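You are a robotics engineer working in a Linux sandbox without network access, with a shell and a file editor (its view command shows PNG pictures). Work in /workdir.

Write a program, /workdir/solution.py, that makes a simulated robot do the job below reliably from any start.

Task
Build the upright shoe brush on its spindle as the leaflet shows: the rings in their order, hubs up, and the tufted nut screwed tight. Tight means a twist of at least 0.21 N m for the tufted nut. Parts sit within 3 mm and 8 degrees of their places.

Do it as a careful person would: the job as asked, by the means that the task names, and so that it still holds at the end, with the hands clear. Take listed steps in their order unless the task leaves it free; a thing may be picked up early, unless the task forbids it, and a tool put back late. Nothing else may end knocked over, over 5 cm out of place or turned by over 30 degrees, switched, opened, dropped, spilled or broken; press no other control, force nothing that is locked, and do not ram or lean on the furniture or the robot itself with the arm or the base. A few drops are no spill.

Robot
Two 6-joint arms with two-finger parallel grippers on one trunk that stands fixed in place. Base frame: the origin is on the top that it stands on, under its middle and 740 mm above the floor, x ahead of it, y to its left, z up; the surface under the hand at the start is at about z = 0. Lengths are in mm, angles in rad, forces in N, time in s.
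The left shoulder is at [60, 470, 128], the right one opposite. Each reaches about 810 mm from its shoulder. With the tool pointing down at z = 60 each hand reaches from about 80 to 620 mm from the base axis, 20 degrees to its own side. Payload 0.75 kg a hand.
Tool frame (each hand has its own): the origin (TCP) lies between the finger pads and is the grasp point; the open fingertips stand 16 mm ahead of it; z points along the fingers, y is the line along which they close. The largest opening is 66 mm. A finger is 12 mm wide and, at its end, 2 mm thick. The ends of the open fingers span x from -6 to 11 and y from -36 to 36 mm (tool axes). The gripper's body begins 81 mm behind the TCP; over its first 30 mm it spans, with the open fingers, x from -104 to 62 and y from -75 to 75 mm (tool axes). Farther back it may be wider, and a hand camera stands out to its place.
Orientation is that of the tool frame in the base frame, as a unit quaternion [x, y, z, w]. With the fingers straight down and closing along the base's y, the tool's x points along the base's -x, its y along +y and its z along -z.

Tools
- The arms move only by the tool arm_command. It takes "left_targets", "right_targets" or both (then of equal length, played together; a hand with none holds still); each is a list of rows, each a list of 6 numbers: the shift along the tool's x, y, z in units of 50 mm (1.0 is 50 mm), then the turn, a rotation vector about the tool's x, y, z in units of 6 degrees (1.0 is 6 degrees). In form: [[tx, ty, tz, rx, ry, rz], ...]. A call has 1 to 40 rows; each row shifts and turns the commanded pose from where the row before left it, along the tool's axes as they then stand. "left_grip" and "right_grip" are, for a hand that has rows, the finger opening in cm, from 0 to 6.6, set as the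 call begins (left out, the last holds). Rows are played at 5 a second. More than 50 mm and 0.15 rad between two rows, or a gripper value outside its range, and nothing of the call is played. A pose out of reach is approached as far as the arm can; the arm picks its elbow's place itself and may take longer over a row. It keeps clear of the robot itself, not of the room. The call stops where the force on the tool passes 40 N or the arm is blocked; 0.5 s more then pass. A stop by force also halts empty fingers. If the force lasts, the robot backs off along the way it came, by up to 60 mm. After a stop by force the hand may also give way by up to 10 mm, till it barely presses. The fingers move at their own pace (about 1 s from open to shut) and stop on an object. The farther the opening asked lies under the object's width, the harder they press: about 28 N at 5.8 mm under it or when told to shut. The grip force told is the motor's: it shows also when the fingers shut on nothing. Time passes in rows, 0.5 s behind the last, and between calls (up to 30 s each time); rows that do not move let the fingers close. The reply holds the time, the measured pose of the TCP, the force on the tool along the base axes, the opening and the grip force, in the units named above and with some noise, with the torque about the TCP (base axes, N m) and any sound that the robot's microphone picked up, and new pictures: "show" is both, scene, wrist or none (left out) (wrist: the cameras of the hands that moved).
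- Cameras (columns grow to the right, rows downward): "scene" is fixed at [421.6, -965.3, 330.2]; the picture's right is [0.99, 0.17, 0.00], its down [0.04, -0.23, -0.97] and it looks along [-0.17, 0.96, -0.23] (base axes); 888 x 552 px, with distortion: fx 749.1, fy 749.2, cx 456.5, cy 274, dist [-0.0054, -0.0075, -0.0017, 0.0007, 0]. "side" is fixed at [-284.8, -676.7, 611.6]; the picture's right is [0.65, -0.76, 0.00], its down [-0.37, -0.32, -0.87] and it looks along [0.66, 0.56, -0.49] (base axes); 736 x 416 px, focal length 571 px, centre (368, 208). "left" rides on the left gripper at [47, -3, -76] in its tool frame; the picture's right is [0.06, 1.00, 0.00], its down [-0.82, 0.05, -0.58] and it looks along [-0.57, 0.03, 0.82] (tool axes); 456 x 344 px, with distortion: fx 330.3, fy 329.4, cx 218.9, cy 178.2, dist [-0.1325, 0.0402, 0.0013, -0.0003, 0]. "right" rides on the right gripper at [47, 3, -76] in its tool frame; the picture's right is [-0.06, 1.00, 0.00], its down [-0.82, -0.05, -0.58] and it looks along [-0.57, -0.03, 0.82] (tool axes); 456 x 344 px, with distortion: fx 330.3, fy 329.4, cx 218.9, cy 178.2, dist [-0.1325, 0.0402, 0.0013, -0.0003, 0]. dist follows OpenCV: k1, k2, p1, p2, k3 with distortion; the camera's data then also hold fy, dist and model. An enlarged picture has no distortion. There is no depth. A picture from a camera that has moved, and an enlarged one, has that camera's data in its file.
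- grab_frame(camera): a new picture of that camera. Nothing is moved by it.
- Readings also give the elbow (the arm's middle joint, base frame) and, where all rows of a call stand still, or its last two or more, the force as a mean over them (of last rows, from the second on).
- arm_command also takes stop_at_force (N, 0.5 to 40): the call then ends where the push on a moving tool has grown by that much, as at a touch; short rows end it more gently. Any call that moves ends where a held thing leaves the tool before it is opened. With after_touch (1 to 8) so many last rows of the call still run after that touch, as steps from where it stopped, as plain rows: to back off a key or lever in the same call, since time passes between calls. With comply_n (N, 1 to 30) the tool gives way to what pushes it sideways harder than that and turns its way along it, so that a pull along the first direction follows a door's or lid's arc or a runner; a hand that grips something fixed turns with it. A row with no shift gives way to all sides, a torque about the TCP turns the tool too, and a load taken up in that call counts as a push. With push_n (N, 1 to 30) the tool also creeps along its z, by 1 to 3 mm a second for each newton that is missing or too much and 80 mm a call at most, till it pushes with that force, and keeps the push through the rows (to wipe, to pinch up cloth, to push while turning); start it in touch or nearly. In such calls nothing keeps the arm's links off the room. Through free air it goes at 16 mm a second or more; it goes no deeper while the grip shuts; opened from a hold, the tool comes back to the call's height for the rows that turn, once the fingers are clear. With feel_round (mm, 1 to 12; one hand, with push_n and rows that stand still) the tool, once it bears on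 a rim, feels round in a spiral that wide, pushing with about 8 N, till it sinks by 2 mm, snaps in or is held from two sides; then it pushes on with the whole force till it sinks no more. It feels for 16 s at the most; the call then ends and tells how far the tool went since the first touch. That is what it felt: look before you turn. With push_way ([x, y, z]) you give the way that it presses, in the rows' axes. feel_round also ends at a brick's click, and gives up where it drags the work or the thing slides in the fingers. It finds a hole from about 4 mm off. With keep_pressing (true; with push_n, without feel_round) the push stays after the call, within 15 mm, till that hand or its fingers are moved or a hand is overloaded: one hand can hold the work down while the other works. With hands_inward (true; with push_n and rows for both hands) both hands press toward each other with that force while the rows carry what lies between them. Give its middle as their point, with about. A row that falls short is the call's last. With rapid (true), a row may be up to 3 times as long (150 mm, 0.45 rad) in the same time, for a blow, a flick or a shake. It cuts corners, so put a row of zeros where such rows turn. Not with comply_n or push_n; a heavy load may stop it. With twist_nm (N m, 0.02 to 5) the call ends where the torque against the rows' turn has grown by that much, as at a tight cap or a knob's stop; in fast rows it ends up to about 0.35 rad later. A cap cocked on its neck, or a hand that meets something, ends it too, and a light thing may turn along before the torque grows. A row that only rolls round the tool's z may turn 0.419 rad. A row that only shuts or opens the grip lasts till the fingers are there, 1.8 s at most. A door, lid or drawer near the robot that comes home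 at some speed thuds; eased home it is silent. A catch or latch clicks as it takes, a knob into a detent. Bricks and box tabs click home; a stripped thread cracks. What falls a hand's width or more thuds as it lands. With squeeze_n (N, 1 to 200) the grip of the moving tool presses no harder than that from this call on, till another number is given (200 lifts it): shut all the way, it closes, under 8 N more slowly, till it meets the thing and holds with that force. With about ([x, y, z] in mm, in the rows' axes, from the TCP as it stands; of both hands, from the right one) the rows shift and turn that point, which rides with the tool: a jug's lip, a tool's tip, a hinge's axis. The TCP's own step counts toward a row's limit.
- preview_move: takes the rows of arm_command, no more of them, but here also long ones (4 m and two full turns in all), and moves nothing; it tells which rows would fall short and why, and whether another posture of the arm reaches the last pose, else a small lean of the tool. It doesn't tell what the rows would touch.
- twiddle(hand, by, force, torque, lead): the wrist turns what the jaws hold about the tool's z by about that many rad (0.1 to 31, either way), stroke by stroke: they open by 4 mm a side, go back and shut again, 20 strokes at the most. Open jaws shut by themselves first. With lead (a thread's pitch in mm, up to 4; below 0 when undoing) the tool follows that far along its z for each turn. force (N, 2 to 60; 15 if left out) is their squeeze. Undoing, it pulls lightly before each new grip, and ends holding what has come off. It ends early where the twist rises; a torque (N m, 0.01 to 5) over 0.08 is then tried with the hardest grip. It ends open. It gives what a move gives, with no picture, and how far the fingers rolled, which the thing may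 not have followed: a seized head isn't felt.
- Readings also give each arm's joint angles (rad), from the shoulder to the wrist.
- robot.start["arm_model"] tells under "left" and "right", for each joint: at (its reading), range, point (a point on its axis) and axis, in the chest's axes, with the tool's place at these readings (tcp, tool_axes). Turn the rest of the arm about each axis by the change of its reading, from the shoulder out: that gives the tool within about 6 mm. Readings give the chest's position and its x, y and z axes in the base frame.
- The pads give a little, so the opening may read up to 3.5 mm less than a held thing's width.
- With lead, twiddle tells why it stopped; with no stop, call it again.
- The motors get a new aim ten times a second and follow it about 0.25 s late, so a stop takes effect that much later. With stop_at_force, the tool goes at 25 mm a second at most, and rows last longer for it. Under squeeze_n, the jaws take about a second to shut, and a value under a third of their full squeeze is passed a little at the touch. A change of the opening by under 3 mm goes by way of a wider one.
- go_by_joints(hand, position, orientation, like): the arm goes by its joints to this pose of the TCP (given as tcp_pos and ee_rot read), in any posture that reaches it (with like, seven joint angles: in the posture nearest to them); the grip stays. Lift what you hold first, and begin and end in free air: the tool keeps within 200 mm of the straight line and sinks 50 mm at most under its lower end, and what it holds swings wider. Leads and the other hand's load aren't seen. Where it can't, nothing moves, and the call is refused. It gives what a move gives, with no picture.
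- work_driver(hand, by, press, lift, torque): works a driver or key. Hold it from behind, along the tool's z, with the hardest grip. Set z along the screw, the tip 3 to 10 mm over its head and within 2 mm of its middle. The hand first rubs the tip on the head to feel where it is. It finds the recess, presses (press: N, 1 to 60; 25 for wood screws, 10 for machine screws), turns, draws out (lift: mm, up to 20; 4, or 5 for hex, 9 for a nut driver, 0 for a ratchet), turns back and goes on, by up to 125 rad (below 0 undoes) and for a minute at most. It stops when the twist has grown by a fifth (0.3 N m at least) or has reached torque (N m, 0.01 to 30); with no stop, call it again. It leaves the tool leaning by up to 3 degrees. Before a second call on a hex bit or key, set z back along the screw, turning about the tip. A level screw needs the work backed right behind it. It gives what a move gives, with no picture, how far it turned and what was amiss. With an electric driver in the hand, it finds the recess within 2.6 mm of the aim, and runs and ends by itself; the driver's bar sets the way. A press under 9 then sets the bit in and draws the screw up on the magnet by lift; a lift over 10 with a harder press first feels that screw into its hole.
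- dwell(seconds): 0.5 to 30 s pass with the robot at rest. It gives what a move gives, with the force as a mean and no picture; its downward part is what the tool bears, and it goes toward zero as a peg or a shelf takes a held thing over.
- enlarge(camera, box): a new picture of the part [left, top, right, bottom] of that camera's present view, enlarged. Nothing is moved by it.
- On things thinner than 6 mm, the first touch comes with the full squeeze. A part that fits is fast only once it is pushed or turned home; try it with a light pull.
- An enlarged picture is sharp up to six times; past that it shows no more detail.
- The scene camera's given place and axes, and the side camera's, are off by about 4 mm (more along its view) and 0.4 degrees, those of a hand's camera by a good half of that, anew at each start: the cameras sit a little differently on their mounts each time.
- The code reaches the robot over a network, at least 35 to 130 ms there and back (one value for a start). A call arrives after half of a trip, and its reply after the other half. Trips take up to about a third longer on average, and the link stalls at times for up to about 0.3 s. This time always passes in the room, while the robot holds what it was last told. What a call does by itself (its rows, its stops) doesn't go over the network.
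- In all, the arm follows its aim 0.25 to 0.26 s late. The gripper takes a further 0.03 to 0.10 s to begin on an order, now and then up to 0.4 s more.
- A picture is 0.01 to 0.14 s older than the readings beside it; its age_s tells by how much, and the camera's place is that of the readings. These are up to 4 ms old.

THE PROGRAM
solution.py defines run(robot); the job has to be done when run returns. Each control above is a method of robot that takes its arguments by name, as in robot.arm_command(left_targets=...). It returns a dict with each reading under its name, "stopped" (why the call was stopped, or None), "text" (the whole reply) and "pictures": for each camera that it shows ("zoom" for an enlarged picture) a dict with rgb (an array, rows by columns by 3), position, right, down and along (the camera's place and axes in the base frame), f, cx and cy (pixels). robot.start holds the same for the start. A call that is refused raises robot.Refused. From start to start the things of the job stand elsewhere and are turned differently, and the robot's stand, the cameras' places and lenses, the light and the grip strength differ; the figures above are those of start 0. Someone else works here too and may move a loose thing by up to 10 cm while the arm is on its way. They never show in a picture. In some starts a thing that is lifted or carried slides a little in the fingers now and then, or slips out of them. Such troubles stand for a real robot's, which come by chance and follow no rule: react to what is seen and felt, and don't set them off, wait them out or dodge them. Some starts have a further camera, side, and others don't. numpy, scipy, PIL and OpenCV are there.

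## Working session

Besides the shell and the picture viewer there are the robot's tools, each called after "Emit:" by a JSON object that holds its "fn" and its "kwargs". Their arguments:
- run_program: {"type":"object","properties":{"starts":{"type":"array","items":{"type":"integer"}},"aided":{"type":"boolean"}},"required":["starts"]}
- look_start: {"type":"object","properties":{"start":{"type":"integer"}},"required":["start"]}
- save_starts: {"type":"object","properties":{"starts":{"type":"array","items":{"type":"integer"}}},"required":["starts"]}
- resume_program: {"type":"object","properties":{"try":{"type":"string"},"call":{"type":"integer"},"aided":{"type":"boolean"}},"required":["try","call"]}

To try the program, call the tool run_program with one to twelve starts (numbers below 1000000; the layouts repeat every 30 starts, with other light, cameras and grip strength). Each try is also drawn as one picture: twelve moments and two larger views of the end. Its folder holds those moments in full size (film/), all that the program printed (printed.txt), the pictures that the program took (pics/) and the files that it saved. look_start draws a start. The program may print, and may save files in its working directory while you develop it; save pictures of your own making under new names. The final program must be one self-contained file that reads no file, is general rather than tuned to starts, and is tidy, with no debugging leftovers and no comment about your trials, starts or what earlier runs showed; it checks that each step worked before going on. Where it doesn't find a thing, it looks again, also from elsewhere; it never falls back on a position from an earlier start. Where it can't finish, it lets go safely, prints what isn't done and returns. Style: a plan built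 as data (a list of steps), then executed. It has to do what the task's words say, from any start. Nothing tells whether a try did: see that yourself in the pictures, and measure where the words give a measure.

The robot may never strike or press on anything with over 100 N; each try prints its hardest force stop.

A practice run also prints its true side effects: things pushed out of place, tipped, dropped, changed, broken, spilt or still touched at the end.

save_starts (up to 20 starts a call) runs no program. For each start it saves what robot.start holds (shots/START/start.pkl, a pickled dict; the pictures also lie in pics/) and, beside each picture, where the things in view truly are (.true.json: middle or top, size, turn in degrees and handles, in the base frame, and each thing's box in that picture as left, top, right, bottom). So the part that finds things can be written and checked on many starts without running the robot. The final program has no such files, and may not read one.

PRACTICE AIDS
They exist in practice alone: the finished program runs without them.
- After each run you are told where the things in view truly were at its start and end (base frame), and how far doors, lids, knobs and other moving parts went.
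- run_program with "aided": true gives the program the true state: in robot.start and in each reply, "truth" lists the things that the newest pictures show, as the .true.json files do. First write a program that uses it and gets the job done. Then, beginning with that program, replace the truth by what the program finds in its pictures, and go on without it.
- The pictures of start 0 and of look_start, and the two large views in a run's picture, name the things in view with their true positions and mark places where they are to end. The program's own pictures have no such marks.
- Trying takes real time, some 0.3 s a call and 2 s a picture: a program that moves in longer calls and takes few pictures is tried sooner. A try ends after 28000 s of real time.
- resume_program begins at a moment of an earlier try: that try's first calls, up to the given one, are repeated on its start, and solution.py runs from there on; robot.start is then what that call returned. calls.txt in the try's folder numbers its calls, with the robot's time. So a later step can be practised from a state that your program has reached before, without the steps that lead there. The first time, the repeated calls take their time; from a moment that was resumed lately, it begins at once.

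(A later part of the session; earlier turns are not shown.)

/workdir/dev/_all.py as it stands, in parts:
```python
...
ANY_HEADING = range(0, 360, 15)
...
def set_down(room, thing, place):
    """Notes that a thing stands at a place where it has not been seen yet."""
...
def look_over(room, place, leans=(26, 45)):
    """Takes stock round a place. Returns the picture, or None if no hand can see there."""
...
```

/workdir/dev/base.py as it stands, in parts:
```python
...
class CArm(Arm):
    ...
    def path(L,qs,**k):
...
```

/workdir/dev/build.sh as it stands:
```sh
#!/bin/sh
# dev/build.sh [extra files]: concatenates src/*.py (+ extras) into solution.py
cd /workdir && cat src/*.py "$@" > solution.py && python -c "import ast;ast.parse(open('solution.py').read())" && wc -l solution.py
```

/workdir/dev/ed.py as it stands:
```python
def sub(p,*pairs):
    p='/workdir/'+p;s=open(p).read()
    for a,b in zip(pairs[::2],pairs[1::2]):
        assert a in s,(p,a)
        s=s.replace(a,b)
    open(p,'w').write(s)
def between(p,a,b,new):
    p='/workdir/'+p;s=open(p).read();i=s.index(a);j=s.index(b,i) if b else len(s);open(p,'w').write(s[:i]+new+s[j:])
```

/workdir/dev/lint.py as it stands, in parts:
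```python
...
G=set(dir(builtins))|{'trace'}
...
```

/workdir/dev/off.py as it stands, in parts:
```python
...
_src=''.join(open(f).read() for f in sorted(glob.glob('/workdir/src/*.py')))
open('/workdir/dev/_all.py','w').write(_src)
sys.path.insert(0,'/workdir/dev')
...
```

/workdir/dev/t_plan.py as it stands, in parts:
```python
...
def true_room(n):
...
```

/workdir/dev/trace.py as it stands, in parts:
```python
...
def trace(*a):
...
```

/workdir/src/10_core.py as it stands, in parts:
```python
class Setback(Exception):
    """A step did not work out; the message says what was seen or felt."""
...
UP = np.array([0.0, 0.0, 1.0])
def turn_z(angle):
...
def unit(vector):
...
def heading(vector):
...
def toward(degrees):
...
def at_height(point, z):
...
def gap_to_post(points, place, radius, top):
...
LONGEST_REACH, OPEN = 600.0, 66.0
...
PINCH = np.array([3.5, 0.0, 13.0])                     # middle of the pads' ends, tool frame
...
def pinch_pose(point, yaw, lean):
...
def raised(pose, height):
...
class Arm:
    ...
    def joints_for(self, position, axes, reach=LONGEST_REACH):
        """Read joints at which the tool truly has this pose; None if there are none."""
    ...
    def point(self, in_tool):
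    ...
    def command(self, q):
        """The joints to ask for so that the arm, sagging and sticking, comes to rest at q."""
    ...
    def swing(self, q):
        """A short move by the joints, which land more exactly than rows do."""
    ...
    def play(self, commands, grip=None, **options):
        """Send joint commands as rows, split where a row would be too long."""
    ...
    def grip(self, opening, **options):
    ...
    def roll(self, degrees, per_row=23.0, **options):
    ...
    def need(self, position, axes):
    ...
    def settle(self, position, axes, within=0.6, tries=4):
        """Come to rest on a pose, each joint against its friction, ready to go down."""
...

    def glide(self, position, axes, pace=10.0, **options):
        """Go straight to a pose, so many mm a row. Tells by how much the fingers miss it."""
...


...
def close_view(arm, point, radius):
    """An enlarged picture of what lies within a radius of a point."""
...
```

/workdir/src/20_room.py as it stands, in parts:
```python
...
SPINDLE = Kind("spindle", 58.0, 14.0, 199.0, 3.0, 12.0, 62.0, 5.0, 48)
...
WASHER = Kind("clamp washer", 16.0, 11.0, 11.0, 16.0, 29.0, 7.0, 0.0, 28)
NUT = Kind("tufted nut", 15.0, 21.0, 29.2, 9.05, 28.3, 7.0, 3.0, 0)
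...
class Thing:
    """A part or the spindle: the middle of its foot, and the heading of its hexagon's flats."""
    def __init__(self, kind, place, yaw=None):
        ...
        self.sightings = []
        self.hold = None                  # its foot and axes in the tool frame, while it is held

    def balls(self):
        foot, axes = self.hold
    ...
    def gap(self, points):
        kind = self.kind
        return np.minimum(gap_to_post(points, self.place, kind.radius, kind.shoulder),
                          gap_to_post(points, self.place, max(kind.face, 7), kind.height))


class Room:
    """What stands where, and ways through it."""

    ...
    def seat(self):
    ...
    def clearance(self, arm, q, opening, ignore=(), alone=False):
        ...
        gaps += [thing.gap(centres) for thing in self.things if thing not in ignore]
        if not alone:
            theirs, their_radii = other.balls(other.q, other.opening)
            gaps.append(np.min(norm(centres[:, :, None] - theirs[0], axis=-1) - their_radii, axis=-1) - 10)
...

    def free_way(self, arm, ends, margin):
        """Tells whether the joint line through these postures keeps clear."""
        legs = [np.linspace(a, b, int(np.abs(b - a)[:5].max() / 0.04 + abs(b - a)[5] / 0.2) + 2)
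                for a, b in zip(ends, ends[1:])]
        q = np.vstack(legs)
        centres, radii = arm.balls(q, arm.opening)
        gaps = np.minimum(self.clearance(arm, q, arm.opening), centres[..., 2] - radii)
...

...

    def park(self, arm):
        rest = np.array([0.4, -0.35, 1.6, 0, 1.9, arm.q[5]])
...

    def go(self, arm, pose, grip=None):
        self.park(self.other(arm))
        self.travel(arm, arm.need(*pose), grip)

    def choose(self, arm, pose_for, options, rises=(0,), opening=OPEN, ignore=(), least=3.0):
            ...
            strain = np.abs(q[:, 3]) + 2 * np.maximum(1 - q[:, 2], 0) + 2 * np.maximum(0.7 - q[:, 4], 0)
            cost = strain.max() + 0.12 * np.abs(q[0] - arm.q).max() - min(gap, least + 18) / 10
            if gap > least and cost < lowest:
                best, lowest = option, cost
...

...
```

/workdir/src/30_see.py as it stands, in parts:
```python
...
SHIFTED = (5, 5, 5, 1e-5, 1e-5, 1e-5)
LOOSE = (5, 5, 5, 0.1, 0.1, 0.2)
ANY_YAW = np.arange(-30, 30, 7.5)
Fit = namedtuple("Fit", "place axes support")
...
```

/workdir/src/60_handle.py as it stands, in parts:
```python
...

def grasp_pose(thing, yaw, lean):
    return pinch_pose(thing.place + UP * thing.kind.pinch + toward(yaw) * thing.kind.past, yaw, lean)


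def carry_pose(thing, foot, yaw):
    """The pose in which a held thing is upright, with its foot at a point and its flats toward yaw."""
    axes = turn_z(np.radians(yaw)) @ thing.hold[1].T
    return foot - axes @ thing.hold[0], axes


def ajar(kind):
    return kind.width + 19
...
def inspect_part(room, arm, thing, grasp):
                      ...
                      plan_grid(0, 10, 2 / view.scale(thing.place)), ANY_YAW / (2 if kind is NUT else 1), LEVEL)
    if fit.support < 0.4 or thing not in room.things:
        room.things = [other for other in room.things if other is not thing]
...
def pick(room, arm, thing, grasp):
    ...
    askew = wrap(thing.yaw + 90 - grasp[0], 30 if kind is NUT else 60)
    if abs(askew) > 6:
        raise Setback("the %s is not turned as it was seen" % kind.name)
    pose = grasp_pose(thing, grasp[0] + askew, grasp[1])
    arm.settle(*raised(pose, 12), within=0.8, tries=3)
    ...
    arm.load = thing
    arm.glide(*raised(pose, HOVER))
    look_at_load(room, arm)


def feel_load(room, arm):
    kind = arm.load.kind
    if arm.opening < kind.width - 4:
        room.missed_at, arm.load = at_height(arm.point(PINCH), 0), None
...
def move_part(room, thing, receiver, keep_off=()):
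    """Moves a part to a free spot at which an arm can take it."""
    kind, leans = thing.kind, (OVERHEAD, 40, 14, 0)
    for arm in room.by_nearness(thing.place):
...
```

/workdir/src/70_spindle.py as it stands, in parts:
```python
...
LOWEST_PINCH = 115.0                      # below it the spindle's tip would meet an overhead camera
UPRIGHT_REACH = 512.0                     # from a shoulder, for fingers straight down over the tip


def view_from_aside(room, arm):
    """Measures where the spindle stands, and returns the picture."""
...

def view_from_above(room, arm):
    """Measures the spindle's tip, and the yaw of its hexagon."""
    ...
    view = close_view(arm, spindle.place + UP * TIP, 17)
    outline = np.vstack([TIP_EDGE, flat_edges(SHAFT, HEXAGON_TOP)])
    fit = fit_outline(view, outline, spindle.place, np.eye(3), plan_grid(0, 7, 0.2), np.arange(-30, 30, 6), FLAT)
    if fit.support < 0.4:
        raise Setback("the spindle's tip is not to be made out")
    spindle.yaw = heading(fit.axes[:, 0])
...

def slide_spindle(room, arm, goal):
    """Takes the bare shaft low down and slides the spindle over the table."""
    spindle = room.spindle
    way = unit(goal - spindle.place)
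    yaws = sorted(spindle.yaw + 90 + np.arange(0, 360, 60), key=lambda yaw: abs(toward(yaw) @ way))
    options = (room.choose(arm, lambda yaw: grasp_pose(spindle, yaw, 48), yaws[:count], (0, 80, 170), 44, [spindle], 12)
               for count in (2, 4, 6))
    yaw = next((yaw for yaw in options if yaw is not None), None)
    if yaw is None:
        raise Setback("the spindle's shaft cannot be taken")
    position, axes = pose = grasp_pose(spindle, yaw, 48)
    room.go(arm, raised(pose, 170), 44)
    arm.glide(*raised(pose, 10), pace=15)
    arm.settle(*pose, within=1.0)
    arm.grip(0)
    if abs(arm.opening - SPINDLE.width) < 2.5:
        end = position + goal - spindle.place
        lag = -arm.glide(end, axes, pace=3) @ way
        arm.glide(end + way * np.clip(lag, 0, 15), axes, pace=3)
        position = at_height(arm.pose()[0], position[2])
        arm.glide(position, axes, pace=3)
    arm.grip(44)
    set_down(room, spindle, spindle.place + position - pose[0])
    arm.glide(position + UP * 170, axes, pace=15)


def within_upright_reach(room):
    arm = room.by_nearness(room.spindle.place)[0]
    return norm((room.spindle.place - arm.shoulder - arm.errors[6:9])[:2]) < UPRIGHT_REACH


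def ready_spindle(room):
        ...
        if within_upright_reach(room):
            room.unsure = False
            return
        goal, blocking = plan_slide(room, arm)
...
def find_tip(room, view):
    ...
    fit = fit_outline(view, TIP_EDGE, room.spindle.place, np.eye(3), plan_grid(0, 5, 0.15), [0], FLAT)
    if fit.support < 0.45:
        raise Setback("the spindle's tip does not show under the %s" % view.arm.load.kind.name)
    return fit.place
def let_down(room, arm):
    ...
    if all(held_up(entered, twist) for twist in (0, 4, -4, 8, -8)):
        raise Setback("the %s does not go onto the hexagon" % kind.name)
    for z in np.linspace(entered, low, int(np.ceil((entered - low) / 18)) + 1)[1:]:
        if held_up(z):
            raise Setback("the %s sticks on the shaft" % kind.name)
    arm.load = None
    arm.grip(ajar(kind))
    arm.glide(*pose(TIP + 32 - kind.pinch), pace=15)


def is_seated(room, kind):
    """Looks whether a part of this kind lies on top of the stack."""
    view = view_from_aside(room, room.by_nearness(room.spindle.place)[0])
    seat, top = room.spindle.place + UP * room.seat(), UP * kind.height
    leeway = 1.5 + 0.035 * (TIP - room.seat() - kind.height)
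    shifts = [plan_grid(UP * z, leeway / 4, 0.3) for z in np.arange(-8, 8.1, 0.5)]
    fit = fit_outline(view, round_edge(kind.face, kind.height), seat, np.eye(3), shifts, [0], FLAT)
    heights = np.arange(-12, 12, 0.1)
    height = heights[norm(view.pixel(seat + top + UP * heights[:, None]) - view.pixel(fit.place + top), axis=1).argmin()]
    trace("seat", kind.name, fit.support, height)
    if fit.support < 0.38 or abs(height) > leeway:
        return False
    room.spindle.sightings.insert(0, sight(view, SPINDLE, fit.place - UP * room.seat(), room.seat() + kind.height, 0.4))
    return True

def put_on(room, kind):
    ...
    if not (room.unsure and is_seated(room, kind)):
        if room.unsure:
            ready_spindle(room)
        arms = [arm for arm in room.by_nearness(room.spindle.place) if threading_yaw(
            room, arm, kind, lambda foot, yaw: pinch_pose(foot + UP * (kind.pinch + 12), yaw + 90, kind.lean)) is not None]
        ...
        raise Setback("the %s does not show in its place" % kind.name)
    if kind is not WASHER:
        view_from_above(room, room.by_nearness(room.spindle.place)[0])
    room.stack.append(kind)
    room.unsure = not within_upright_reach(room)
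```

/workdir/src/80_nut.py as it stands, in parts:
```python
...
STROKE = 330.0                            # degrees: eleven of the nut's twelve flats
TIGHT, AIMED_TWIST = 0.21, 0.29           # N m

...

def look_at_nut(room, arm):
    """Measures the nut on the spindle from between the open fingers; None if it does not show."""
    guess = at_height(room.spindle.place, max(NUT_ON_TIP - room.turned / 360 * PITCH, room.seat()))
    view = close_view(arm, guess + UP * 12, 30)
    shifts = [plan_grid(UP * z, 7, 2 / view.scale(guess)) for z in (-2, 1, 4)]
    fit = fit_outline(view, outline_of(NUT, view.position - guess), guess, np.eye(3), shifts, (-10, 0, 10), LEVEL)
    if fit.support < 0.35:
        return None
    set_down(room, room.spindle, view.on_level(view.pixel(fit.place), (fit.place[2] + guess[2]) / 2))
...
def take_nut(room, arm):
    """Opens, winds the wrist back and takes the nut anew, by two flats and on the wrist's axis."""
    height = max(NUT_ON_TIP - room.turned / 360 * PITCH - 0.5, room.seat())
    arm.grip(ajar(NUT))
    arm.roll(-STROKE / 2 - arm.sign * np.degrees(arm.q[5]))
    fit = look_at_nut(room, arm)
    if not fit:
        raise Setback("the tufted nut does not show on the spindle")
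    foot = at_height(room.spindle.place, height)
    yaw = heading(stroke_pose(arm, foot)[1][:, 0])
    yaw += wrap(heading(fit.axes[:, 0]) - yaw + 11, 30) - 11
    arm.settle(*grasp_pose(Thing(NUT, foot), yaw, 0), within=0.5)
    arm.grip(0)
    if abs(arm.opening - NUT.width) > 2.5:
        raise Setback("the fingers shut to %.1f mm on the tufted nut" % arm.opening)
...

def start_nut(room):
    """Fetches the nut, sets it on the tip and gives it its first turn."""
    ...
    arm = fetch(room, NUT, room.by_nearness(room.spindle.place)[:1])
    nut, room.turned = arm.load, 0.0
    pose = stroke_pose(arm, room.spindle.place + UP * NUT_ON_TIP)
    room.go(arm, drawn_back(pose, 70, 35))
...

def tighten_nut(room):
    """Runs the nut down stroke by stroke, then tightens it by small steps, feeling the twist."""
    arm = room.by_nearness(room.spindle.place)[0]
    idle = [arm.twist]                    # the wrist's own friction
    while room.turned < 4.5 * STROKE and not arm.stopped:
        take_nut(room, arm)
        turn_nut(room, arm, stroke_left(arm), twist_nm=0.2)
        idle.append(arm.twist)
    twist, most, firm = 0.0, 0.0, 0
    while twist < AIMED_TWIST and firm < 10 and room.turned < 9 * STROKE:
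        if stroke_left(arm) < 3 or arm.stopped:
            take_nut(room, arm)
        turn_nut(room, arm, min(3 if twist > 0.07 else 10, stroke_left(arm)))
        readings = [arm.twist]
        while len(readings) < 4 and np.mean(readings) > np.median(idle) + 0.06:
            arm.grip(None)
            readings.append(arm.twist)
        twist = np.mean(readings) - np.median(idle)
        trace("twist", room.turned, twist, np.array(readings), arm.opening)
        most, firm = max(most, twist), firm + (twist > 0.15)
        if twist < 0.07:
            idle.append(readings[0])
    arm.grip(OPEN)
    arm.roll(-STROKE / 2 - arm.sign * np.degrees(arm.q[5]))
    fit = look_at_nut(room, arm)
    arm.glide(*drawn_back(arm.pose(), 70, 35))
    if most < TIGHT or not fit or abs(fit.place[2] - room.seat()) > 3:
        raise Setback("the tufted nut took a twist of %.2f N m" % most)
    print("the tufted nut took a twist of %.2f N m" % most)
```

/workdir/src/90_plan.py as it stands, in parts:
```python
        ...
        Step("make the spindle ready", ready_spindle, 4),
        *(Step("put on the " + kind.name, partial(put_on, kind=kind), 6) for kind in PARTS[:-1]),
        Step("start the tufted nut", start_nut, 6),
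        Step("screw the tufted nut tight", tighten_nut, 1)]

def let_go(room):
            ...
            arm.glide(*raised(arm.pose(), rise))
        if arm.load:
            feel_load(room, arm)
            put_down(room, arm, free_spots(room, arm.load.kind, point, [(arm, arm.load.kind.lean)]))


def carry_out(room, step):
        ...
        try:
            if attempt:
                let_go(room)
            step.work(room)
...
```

```bash
cd /workdir && cat > /tmp/e1.py <<'E'
import sys; sys.path.insert(0,'/workdir/dev')
from ed import *
sub('src/10_core.py','''    def glide(self, position''','''    def ease(self, down):
        """Stop leaning on the joints' friction, but for a light push downward."""
        self.goal, self.way = self.need(*raised(self.pose(self.goal), -down)), np.zeros(6)
        self.swing(self.goal)

    def glide(self, position''')
sub('src/20_room.py','''        self.hold = None                  # its foot and axes in the tool frame, while it is held
''','''        self.hold = None                  # its foot and axes in the tool frame, while it is held
        self.bulges = []                  # radius and top of whatever stands out from its usual shape
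''','''        kind = self.kind
        return np.minimum(gap_to_post(points, self.place, kind.radius, kind.shoulder),
                          gap_to_post(points, self.place, max(kind.face, 7), kind.height))
''','''        posts = [(self.kind.radius, self.kind.shoulder), (max(self.kind.face, 7), self.kind.height)]
        return np.min([gap_to_post(points, self.place, *post) for post in posts + self.bulges], axis=0)
''','''    def park(self, arm):''','''    def low_way(self, arm, goal):
        """Postures toward a goal in which the load stays upright and as low as is safe; or None."""
        thing, poses, heights = arm.load, [], []
        count = int(np.max(np.abs(goal - arm.q) / [0.06, 0.06, 0.06, 0.1, 0.1, 0.13])) + 4
        for position, axes in zip(*arm.pose(np.linspace(arm.q, goal, count))):
            foot = position + axes @ thing.hold[0]
            poses.append(carry_pose(thing, at_height(foot, 0), heading(axes @ thing.hold[1][:, 0])))
            levels = ((z, arm.joints_for(*raised(poses[-1], z))) for z in range(45, 300, 15))
            heights.append(next((z for z, q in levels
                                 if q is not None and self.clearance(arm, q, arm.opening).min() > 22), np.inf))
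        heights[-1] = foot[2]
        if max(heights) == np.inf:
            return None
        ramped = np.max(heights - 30 * np.abs(np.arange(count) - np.arange(count)[:, None]), axis=1)
        way = [arm.joints_for(*raised(pose, z)) for pose, z in zip(poses, ramped)] + [goal]
        if any(q is None for q in way) or np.abs(np.diff(way, axis=0)).max() > 0.5:
            return None
        return way if self.free_way(arm, [arm.q] + way, 15) else None

    def park(self, arm):''','''        self.travel(arm, arm.need(*pose), grip)
''','''        goal = arm.need(*pose)
        way = arm.load and arm.aim_known and self.low_way(arm, goal)
        if way:
            arm.play([arm.command(q) for q in way])
        self.travel(arm, goal, grip)
''','''class Room:''','''def grasp_pose(thing, yaw, lean):
    return pinch_pose(thing.place + UP * thing.kind.pinch + toward(yaw) * thing.kind.past, yaw, lean)


def carry_pose(thing, foot, yaw):
    """The pose in which a held thing is upright, with its foot at a point and its flats toward yaw."""
    axes = turn_z(np.radians(yaw)) @ thing.hold[1].T
    return foot - axes @ thing.hold[0], axes


class Room:''')
sub('src/30_see.py','LOOSE = (5, 5, 5, 0.1, 0.1, 0.2)\n','')
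between('src/60_handle.py','def grasp_pose','def ajar','')
sub('src/60_handle.py','fit.support < 0.4 or','fit.support < 0.33 or',
 "    if abs(askew) > 6:\n","    if abs(askew) > 6 and kind is not NUT:\n",
 "grasp[0] + askew, grasp[1])","grasp[0] + np.clip(askew, -6, 6), grasp[1])",
 '''    arm.glide(*raised(pose, HOVER))
    look_at_load(room, arm)


def feel''','''    arm.glide(*raised(pose, HOVER))
    look_at_load(room, arm)
    if (arm.point(PINCH) - arm.point(thing.hold[0]))[2] > kind.pinch + 4.5:
        raise Setback("the %s has slid in the fingers" % kind.name)


def feel''',
 "kind, leans = thing.kind, (OVERHEAD, 40, 14, 0)","kind, leans = thing.kind, (0, 10, 50, OVERHEAD) if thing.kind is NUT else (OVERHEAD, 40, 14, 0)")
between('src/70_spindle.py','def view_from_aside','def view_from_above','''def view_base(room, arm):
    """Looks at the spindle from a new side. Returns the picture and the fit of its base."""
    place = room.spindle.place
    pose = partial(gaze_pose, place + UP * 120, 165, lean=48)
    yaw = room.choose(arm, pose, [yaw for yaw in ANY_HEADING if norm(pose(yaw)[0] - arm.pose()[0]) > 40], least=15)
    if yaw is None:
        raise Setback("the %s hand cannot look at the spindle" % arm.side)
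    room.go(arm, pose(yaw), OPEN)
    view = close_view(arm, place + UP * (100 if room.turned else 75), 80)
    outline = outline_of(SPINDLE, view.position - place)
    return view, fit_outline(view, outline, place, np.eye(3), plan_grid(0, 24, 1), [0], FLAT)


def view_from_aside(room, arm):
    """Measures where the spindle stands, and returns the picture."""
    spindle = room.spindle
    view, base = view_base(room, arm)
    tip = fit_outline(view, TIP_EDGE, base.place, np.eye(3), plan_grid(0, 6, 0.3), [0], FLAT)
    if base.support < 0.2 or tip.support < 0.45:
        look_over(room, spindle.place)
        raise Setback("the spindle is not where it was seen")
    set_down(room, spindle, tip.place)
    spindle.sightings += [sight(view, SPINDLE, base.place, SPINDLE.shoulder, 0.6 if base.support > 0.7 else 3),
                          sight(view, SPINDLE, tip.place, TIP, CLOSE)]
    return view


''')
sub('src/70_spindle.py','''    outline = np.vstack([TIP_EDGE, flat_edges(SHAFT, HEXAGON_TOP)])
''','''    hexagon = flat_edges(BORE, room.seat()) if room.seat() > HEXAGON_TOP else flat_edges(SHAFT, HEXAGON_TOP)
    outline = np.vstack([TIP_EDGE, hexagon])
''','''    if fit.support < 0.4:
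        raise Setback("the spindle's tip is not''','''    if fit.support < 0.33:
        raise Setback("the spindle's tip is not''','''    if fit.support < 0.45:
        raise Setback("the spindle's tip does not show''','''    if fit.support < 0.35:
        raise Setback("the spindle's tip does not show''','''        raise Setback("the %s does not go onto the hexagon" % kind.name)
''','''        raise Setback("the %s does not go onto the hexagon" % kind.name)
    find_tip(room, look_at_load(room, arm))
''','leeway = 1.5 + 0.035 * (TIP','leeway = 2.6 + 0.028 * (TIP','''    if kind is not WASHER:
        view_from_above(room, room.by_nearness(room.spindle.place)[0])
    room.stack.append(kind)
''','''    if kind is not WASHER:
        view_from_above(room, room.by_nearness(room.spindle.place)[0])
    room.spindle.bulges.append((kind.radius, room.seat() + kind.shoulder))
    room.stack.append(kind)
''')
between('src/70_spindle.py','def slide_spindle','def within_upright','''def slide_spindle(room, arm, goal):
    """Takes the spindle low down, by its shaft or its lowest ring, and slides it over the table."""
    spindle = room.spindle
    handle = Thing(SPINDLE if len(room.stack) < 2 else LOWEST_RING, spindle.place)
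    pose_for, opening = partial(grasp_pose, handle, lean=handle.kind.lean), min(handle.kind.width + 32, OPEN)
    way = unit(goal - spindle.place)
    yaws = sorted(spindle.yaw + 90 + np.arange(0, 360, 60), key=lambda yaw: abs(toward(yaw) @ way))
    options = (room.choose(arm, pose_for, yaws[:count], (0, 90, 180), opening, [spindle], 8) for count in (2, 4, 6))
    yaw = next((yaw for yaw in options if yaw is not None), None)
    if yaw is None:
        raise Setback("the spindle cannot be taken")
    position, axes = pose = pose_for(yaw)
    room.go(arm, raised(pose, 180), opening)
    arm.settle(*raised(pose, 175), within=1.5, tries=2)
    arm.glide(*raised(pose, 10), pace=15)
    arm.settle(*pose, within=1.0)
    arm.grip(0)
    if abs(arm.opening - handle.kind.width) < 6:
        end = position + goal - spindle.place
        lag = -arm.glide(end, axes, pace=3) @ way
        arm.glide(end + way * np.clip(lag, 0, 15), axes, pace=3)
        position = at_height(arm.pose()[0], position[2])
        arm.glide(position, axes, pace=3)
    arm.grip(opening)
    set_down(room, spindle, spindle.place + position - pose[0])
    arm.glide(position + UP * 180, axes, pace=15)


''')
sub('src/70_spindle.py','''for fingers straight down over the tip
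''','''for fingers straight down over the tip
LOWEST_RING = SPINDLE._replace(width=51.0, pinch=47.0, past=0.0, lean=55)   # as a handle
''')
sub('src/80_nut.py','TIGHT, AIMED_TWIST = 0.21, 0.29           # N m','''RUN_DOWN = 4.5 * STROKE                   # degrees after which the nut may come to sit
TIGHT, AIMED_TWIST = 0.23, 0.31           # N m: what counts, with some to spare, and what is enough''',
'''def look_at_nut(room, arm):''','''def nut_foot(room):
    return at_height(room.spindle.place, max(NUT_ON_TIP - room.turned / 360 * PITCH, room.seat()))


def look_at_nut(room, arm):''','''    guess = at_height(room.spindle.place, max(NUT_ON_TIP - room.turned / 360 * PITCH, room.seat()))
    view''','''    guess = nut_foot(room)
    view''','''    height = max(NUT_ON_TIP - room.turned / 360 * PITCH - 0.5, room.seat())
''','','''    foot = at_height(room.spindle.place, height)
''','''    foot = nut_foot(room)
''','''within=0.5)
    arm.grip(0)''','''within=0.5)
    arm.ease(5)
    arm.grip(0)''','''    nut, room.turned = arm.load, 0.0
''','''    nut = arm.load
''','''    if room.unsure:
        ready_spindle(room)
    arm = fetch''','''    room.turned = 0.0
    if room.unsure:
        ready_spindle(room)
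    arm = fetch''','''    arm.load = None


''','''    arm.load = None


def return_to_nut(room):
    """Brings the open fingers back round the nut, or starts it anew if it is not on the spindle."""
    arm = room.by_nearness(room.spindle.place)[0]
    view, base = view_base(room, arm)
    if fit_outline(view, TIP_EDGE, base.place, np.eye(3), plan_grid(0, 6, 0.3), [0], FLAT).support > 0.55:
        return start_nut(room)
    if base.support < 0.2:
        look_over(room, room.spindle.place)
        raise Setback("the spindle is not where it was seen")
    set_down(room, room.spindle, base.place)
    pose = stroke_pose(arm, nut_foot(room))
    room.go(arm, drawn_back(pose, 70, 35))
    arm.glide(*pose)


''')
between('src/80_nut.py','def tighten_nut',None,'''def tighten_nut(room):
    """Runs the nut down stroke by stroke, then tightens it by small steps, feeling the twist."""
    if room.unsure:
        room.turned = min(room.turned, RUN_DOWN)
        return_to_nut(room)
    arm = room.by_nearness(room.spindle.place)[0]
    while room.turned < RUN_DOWN and not arm.stopped:
        take_nut(room, arm)
        turn_nut(room, arm, stroke_left(arm), twist_nm=0.2)
    friction = wrist_friction(arm)
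    take_nut(room, arm)
    twists, most = [0.0] * 3, 0.0
    while most < AIMED_TWIST and np.sum(np.greater(twists, 0.15)) < 10 and room.turned < 2 * RUN_DOWN:
        if stroke_left(arm) < 3 or arm.stopped:
            take_nut(room, arm)
        turn_nut(room, arm, min(3 if max(twists[-2:]) > 0.08 else 10, stroke_left(arm)))
        twists.append(arm.twist - friction)
        most = max(most, np.mean(twists[-3:]))
        trace("twist", room.turned, twists[-1], friction, arm.opening)
    arm.grip(OPEN)
    wind_back(arm)
    fit = look_at_nut(room, arm)
    arm.glide(*drawn_back(arm.pose(), 70, 35))
    if not fit or abs(fit.place[2] - room.seat()) > 3:
        raise Setback("the tufted nut does not show on the washer")
    if most < TIGHT:
        raise Setback("the tufted nut took a twist of only %.2f N m" % most)
    print("the tufted nut took a twist of %.2f N m" % most)
''')
sub('src/80_nut.py','''    arm.roll(-STROKE / 2 - arm.sign * np.degrees(arm.q[5]))
''','''    wind_back(arm)
''','''def start_nut''','''def wind_back(arm):
    arm.roll(stroke_left(arm) - STROKE)


def wrist_friction(arm):
    """The twist that the wrist's motor shows when it turns the open fingers."""
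    arm.grip(ajar(NUT))
    wind_back(arm)
    readings = []
    for _ in range(10):
        arm.roll(8)
        readings.append(arm.twist)
    return np.mean(readings)


def start_nut''')
sub('src/20_room.py','''        if not alone:
''','''        if self.turned and self.spindle not in ignore:
            gaps.append(gap_to_post(centres, self.spindle.place, NUT.radius, SPINDLE.height + NUT.height))
        if not alone:
''')
sub('src/70_spindle.py','''            room.unsure = False
            return''','''            return''','''    room.unsure = not within_upright_reach(room)
''','''    if not within_upright_reach(room):
        ready_spindle(room)
''')
E
python /tmp/e1.py && grep -n "unsure" src/*.py
```

```text
src/20_room.py:61:        self.unsure = False               # after a setback, until the spindle has been looked at
src/70_spindle.py:195:    if not (room.unsure and is_seated(room, kind)):
src/70_spindle.py:196:        if room.unsure:
src/80_nut.py:84:    if room.unsure:
src/80_nut.py:117:    if room.unsure:
src/90_plan.py:41:            room.unsure = True
```

```bash
cd /workdir && cat > /tmp/e2.py <<'E'
import sys; sys.path.insert(0,'/workdir/dev')
from ed import *
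between('src/80_nut.py','def wrist_friction','def start_nut','')
sub('src/80_nut.py','''    friction = wrist_friction(arm)
    take_nut(room, arm)
''','','arm.twist - friction)','arm.twist - np.median(room.free_twists))','''        trace("twist", room.turned, twists[-1], friction, arm.opening)
''','''        room.free_twists += [arm.twist] * int(twists[-1] < 0.1)
        trace("twist", room.turned, twists[-1], np.median(room.free_twists), arm.opening)
''','''        turn_nut(room, arm, stroke_left(arm), twist_nm=0.2)
''','''        turn_nut(room, arm, stroke_left(arm), twist_nm=0.2)
        room.free_twists.append(arm.twist)
''','''    arm.load = None
''','''    room.free_twists, arm.load = [arm.twist], None
''','''    if room.unsure:
        ready_spindle(room)''','''    if room.unsure or not within_upright_reach(room):
        ready_spindle(room)''')
sub('src/20_room.py','''        self.unsure = False               # after a setback, until the spindle has been looked at
''','''        self.free_twists = []             # what the wrist's motor shows while the nut runs free
        self.unsure = False               # whether the present step has had a setback
''')
sub('src/70_spindle.py','''    if not within_upright_reach(room):
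        ready_spindle(room)
''','','''        if room.unsure:
            ready''','''        if room.unsure or not within_upright_reach(room):
            ready''','< UPRIGHT_REACH\n','< UPRIGHT_REACH + 6 * bool(room.stack)\n')
sub('src/90_plan.py','''            if attempt:
''','''            room.unsure = attempt > 0
            if room.unsure:
''','''            room.unsure = True
''','','kind=kind), 6)','kind=kind), 8)','start_nut, 6)','start_nut, 8)','tighten_nut, 1)','tighten_nut, 4)')
E
python /tmp/e2.py && dev/build.sh dev/trace.py && python dev/lint.py; cat dev/t_plan.py | head -30
```

```text
1574 solution.py
from off import *
import time
def true_room(n):
    T=truth(n);room=Room(Fake(n))
    for k,t in zip(K,T):
        th=Thing(k,np.array(t['centre']));th.yaw=t['yaw']+(15 if k is NUT else 0);room.things.append(th)
    room.spindle=room.things[0];L=T[10];room.walls=np.array([L['centre'][0]+155,600]);a=L['yaw']+90
    room.leaflet=at_height(L['centre']+turn_z(np.radians(a))@[-96,210,0],0),a
    return room
if __name__=='__main__':
  lean=float(sys.argv[1])
  for n in range(30):
    room=true_room(n);sp=room.spindle;arm=room.by_nearness(sp.place)[0];out=[n,arm.side[0]];t0=time.time()
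    if norm((sp.place-arm.shoulder)[:2])>UPRIGHT_REACH:
        goal,bl=plan_slide(room,arm);out+=['slide',round(norm(goal-sp.place)),[b.kind.name for b in bl]]
        way=unit(goal-sp.place);yaws=sorted(sp.yaw+90+np.arange(0,360,60),key=lambda y:abs(toward(y)@way))
        out.append([room.choose(arm,lambda yaw:grasp_pose(sp,yaw,48),yaws[:c],(0,80,170),44,[sp],12) is not None for c in(2,4,6)].index(True))
        sp.place=goal
    pose=stroke_pose(arm,sp.place+UP*NUT_ON_TIP)
    out.append(''.join('N' if arm.joints_for(*p) is None else '.' for p in(drawn_back(pose,70,35),drawn_back(pose,24,14),raised(pose,9))))
    for th in room.things[1:]:
        k=th.kind
        arms=[a for a in room.by_nearness(sp.place) if threading_yaw(room,a,k,lambda foot,yaw:pinch_pose(foot+UP*(k.pinch+12),yaw+90,lean)) is not None] if k is not NUT else [arm]
        d=[a for a in room.by_nearness(th.place) if a in arms and choose_grasp(room,a,th,[lean if k is not NUT else 0])]
        h=[a for a in room.arms if choose_grasp(room,a,th,(28,0,40))]
        out.append('%d%s'%(len(arms),d[0].side[0] if d else 'H' if h else 'XXX'))
        room.things.remove(th);room.stack.append(k)
    print(*out,round(time.time()-t0,1))
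```

```bash
cd /workdir && cat > dev/t_low.py <<'E'
from t_plan import *
ok=bad=0;t0=time.time()
for n in range(0,30,3):
    room=true_room(n);sp=room.spindle;out=[]
    for a in room.arms:a.q=np.array([0.4,-.35,1.6,0,1.9,0])
    for th in list(room.things[1:9]):
        k=th.kind
        for arm in room.by_nearness(th.place):
            g=choose_grasp(room,arm,th,k.lean)
            if not g: continue
            pose=grasp_pose(th,*g);th.hold=(th.place-pose[0])@pose[1],pose[1].T@turn_z(np.radians(th.yaw))
            q0=arm.q;arm.q=arm.need(*raised(pose,HOVER));arm.load=th;arm.opening=k.width;room.things.remove(th)
            yaw=threading_yaw(room,arm,k,partial(carry_pose,th))
            if yaw is not None:
                w=room.low_way(arm,arm.need(*carry_pose(th,sp.place+UP*229,yaw)))
                if w:
                    p,ax=arm.pose(np.array(w));z=(p+ax@th.hold[0])[:,2];out.append('%d/%d'%((z>80).sum(),len(z)));ok+=1
                else: out.append('X');bad+=1
            arm.q=q0;arm.load=None;room.things.append(th)
            if yaw is not None:break
        room.things.remove(th);sp.bulges.append((k.radius,room.seat()+k.shoulder));room.stack.append(k)
    print(n,*out)
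print(ok,bad,time.time()-t0)
E
cd dev && python t_low.py
```

```text
0 10/17 X 15/20 10/20 15/25 10/14
3 18/24 23/26 24/29 18/29 23/27 X 25/28 X
6
9 15/18 10/15 10/14 12/26 10/17 11/25
12 19/20 19/27 14/24 21/28 11/13
15 10/15 X
18 X X
21 16/16 16/21 10/12 16/24 24/25
24 10/13
27 10/21 11/20 10/19 10/16 15/19
34 6 4.18019700050354
```

```bash
cd /workdir && python - <<'E'
import sys; sys.path.insert(0,'/workdir/dev')
from ed import *
sub('src/20_room.py',"            cost = strain.max() + 0.12 * np.abs(q[0] - arm.q).max() - min(gap, least + 18) / 10\n","            detour = (0.4 if arm.load else 0.12) * np.abs(q[0] - arm.q).max()\n            cost = strain.max() + detour - min(gap, least + 18) / 10\n")
E
cd dev && python t_low.py; cd .. && dev/build.sh dev/trace.py
```

```text
0 10/17 X 15/20 10/20 15/25 10/14
3 18/24 23/26 24/29 18/29 23/27 X 25/28 X
6
9 15/18 10/15 10/14 12/26 10/17 11/25
12 19/20 19/27 14/24 21/28 11/13
15 10/15 X
18 X X
21 16/16 16/21 10/12 14/24 24/25
24 10/13
27 10/21 11/20 10/19 10/16 15/19
34 6 3.971975088119507
1575 solution.py
```

```bash
cd /workdir/dev && sed -e "s/else: out.append('X');bad+=1/else: out.append('X');bad+=1;print(arm.side,th.place,sp.place,arm.q,arm.need(*carry_pose(th,sp.place+UP*229,yaw)))/" t_low.py > /tmp/t.py && cp /tmp/t.py _t.py && python _t.py | grep '\['
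```

```text
left [146. -31.  12.] [419.  84. 100.] [1.2  0.5  1.41 0.52 1.18 1.57] [ 0.91  0.43  0.58 -0.23  1.69 -2.72]
left [77. 74. 12.] [233. -27. 100.] [1.29 0.34 1.67 0.45 1.37 0.99] [ 1.3   0.39  0.66 -0.16  1.63 -2.85]
left [380. 145.   6.] [233. -27. 100.] [0.66 0.71 1.1  0.29 1.72 0.64] [ 1.3   0.35  0.76 -0.16  1.57 -2.84]
left [455. 187.   6.] [354.  65. 100.] [0.41 0.55 1.39 0.5  1.31 1.28] [ 1.13  0.48  0.55 -0.46  1.86 -2.2 ]
right [ 300. -154.    7.] [320.  -2. 100.] [0.9  0.78 1.08 0.05 2.02 0.07] [0.87 0.26 1.   0.5  1.33 2.39]
left [576. 171.   6.] [320.  -2. 100.] [ 0.57  0.58  1.34 -0.19  0.76 -2.76] [0.97 0.48 0.55 0.24 1.68 2.69]
```

```bash
cd /workdir && python - <<'E'
import sys; sys.path.insert(0,'/workdir/dev')
from ed import *
between('src/20_room.py','    def low_way','    def park','''    def low_way(self, arm, *ends):
        """Postures on the way through these in which the load stays upright and as low as is safe; or None."""
        thing, poses, heights = arm.load, [], []
        for position, axes in zip(*arm.pose(joint_line([arm.q, *ends], [0.06, 0.06, 0.06, 0.1, 0.1, 0.13]))):
            foot = position + axes @ thing.hold[0]
            poses.append(carry_pose(thing, at_height(foot, 0), heading(axes @ thing.hold[1][:, 0])))
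            levels = ((z, arm.joints_for(*raised(poses[-1], z))) for z in range(45, 300, 15))
            heights.append(next((z for z, q in levels
                                 if q is not None and self.clearance(arm, q, arm.opening).min() > 22), np.inf))
        heights[-1], count = foot[2], np.arange(len(heights))
        if max(heights) == np.inf:
            return None
        ramped = np.max(heights - 30 * np.abs(count - count[:, None]), axis=1)
        way = [arm.joints_for(*raised(pose, z)) for pose, z in zip(poses, ramped)] + [ends[-1]]
        if any(q is None for q in way) or np.abs(np.diff(way, axis=0)).max() > 0.5:
            return None
        return way if self.free_way(arm, [arm.q] + way, 15) else None

''')
sub('src/20_room.py','''        legs = [np.linspace(a, b, int(np.abs(b - a)[:5].max() / 0.04 + abs(b - a)[5] / 0.2) + 2)
                for a, b in zip(ends, ends[1:])]
        q = np.vstack(legs)
''','''        q = joint_line(ends, [0.035] * 5 + [0.12])
''','''class Room:''','''def joint_line(ends, steps):
    return np.vstack([np.linspace(a, b, int(np.max(np.abs(b - a) / steps)) + 3) for a, b in zip(ends, ends[1:])])


class Room:''','''        way = arm.load and arm.aim_known and self.low_way(arm, goal)
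        if way:
            arm.play([arm.command(q) for q in way])
''','''        if arm.load:
            way = self.low_way(arm, goal) or self.low_way(arm, np.r_[arm.q[:5], goal[5]], goal) or []
            arm.play([arm.command(q) for q in way])
''')
sub('dev/t_low.py',"w=room.low_way(arm,arm.need(*carry_pose(th,sp.place+UP*229,yaw)))","G=arm.need(*carry_pose(th,sp.place+UP*229,yaw));w=room.low_way(arm,G) or room.low_way(arm,np.r_[arm.q[:5],G[5]],G)")
E
cd dev && python t_low.py | tail -4; cd .. && dev/build.sh dev/trace.py; python dev/lint.py
```

```text
21 15/15 15/20 10/11 13/23 23/24
24 10/12
27 10/20 11/19 10/18 10/15 15/18
36 4 4.334380149841309
1576 solution.py
```

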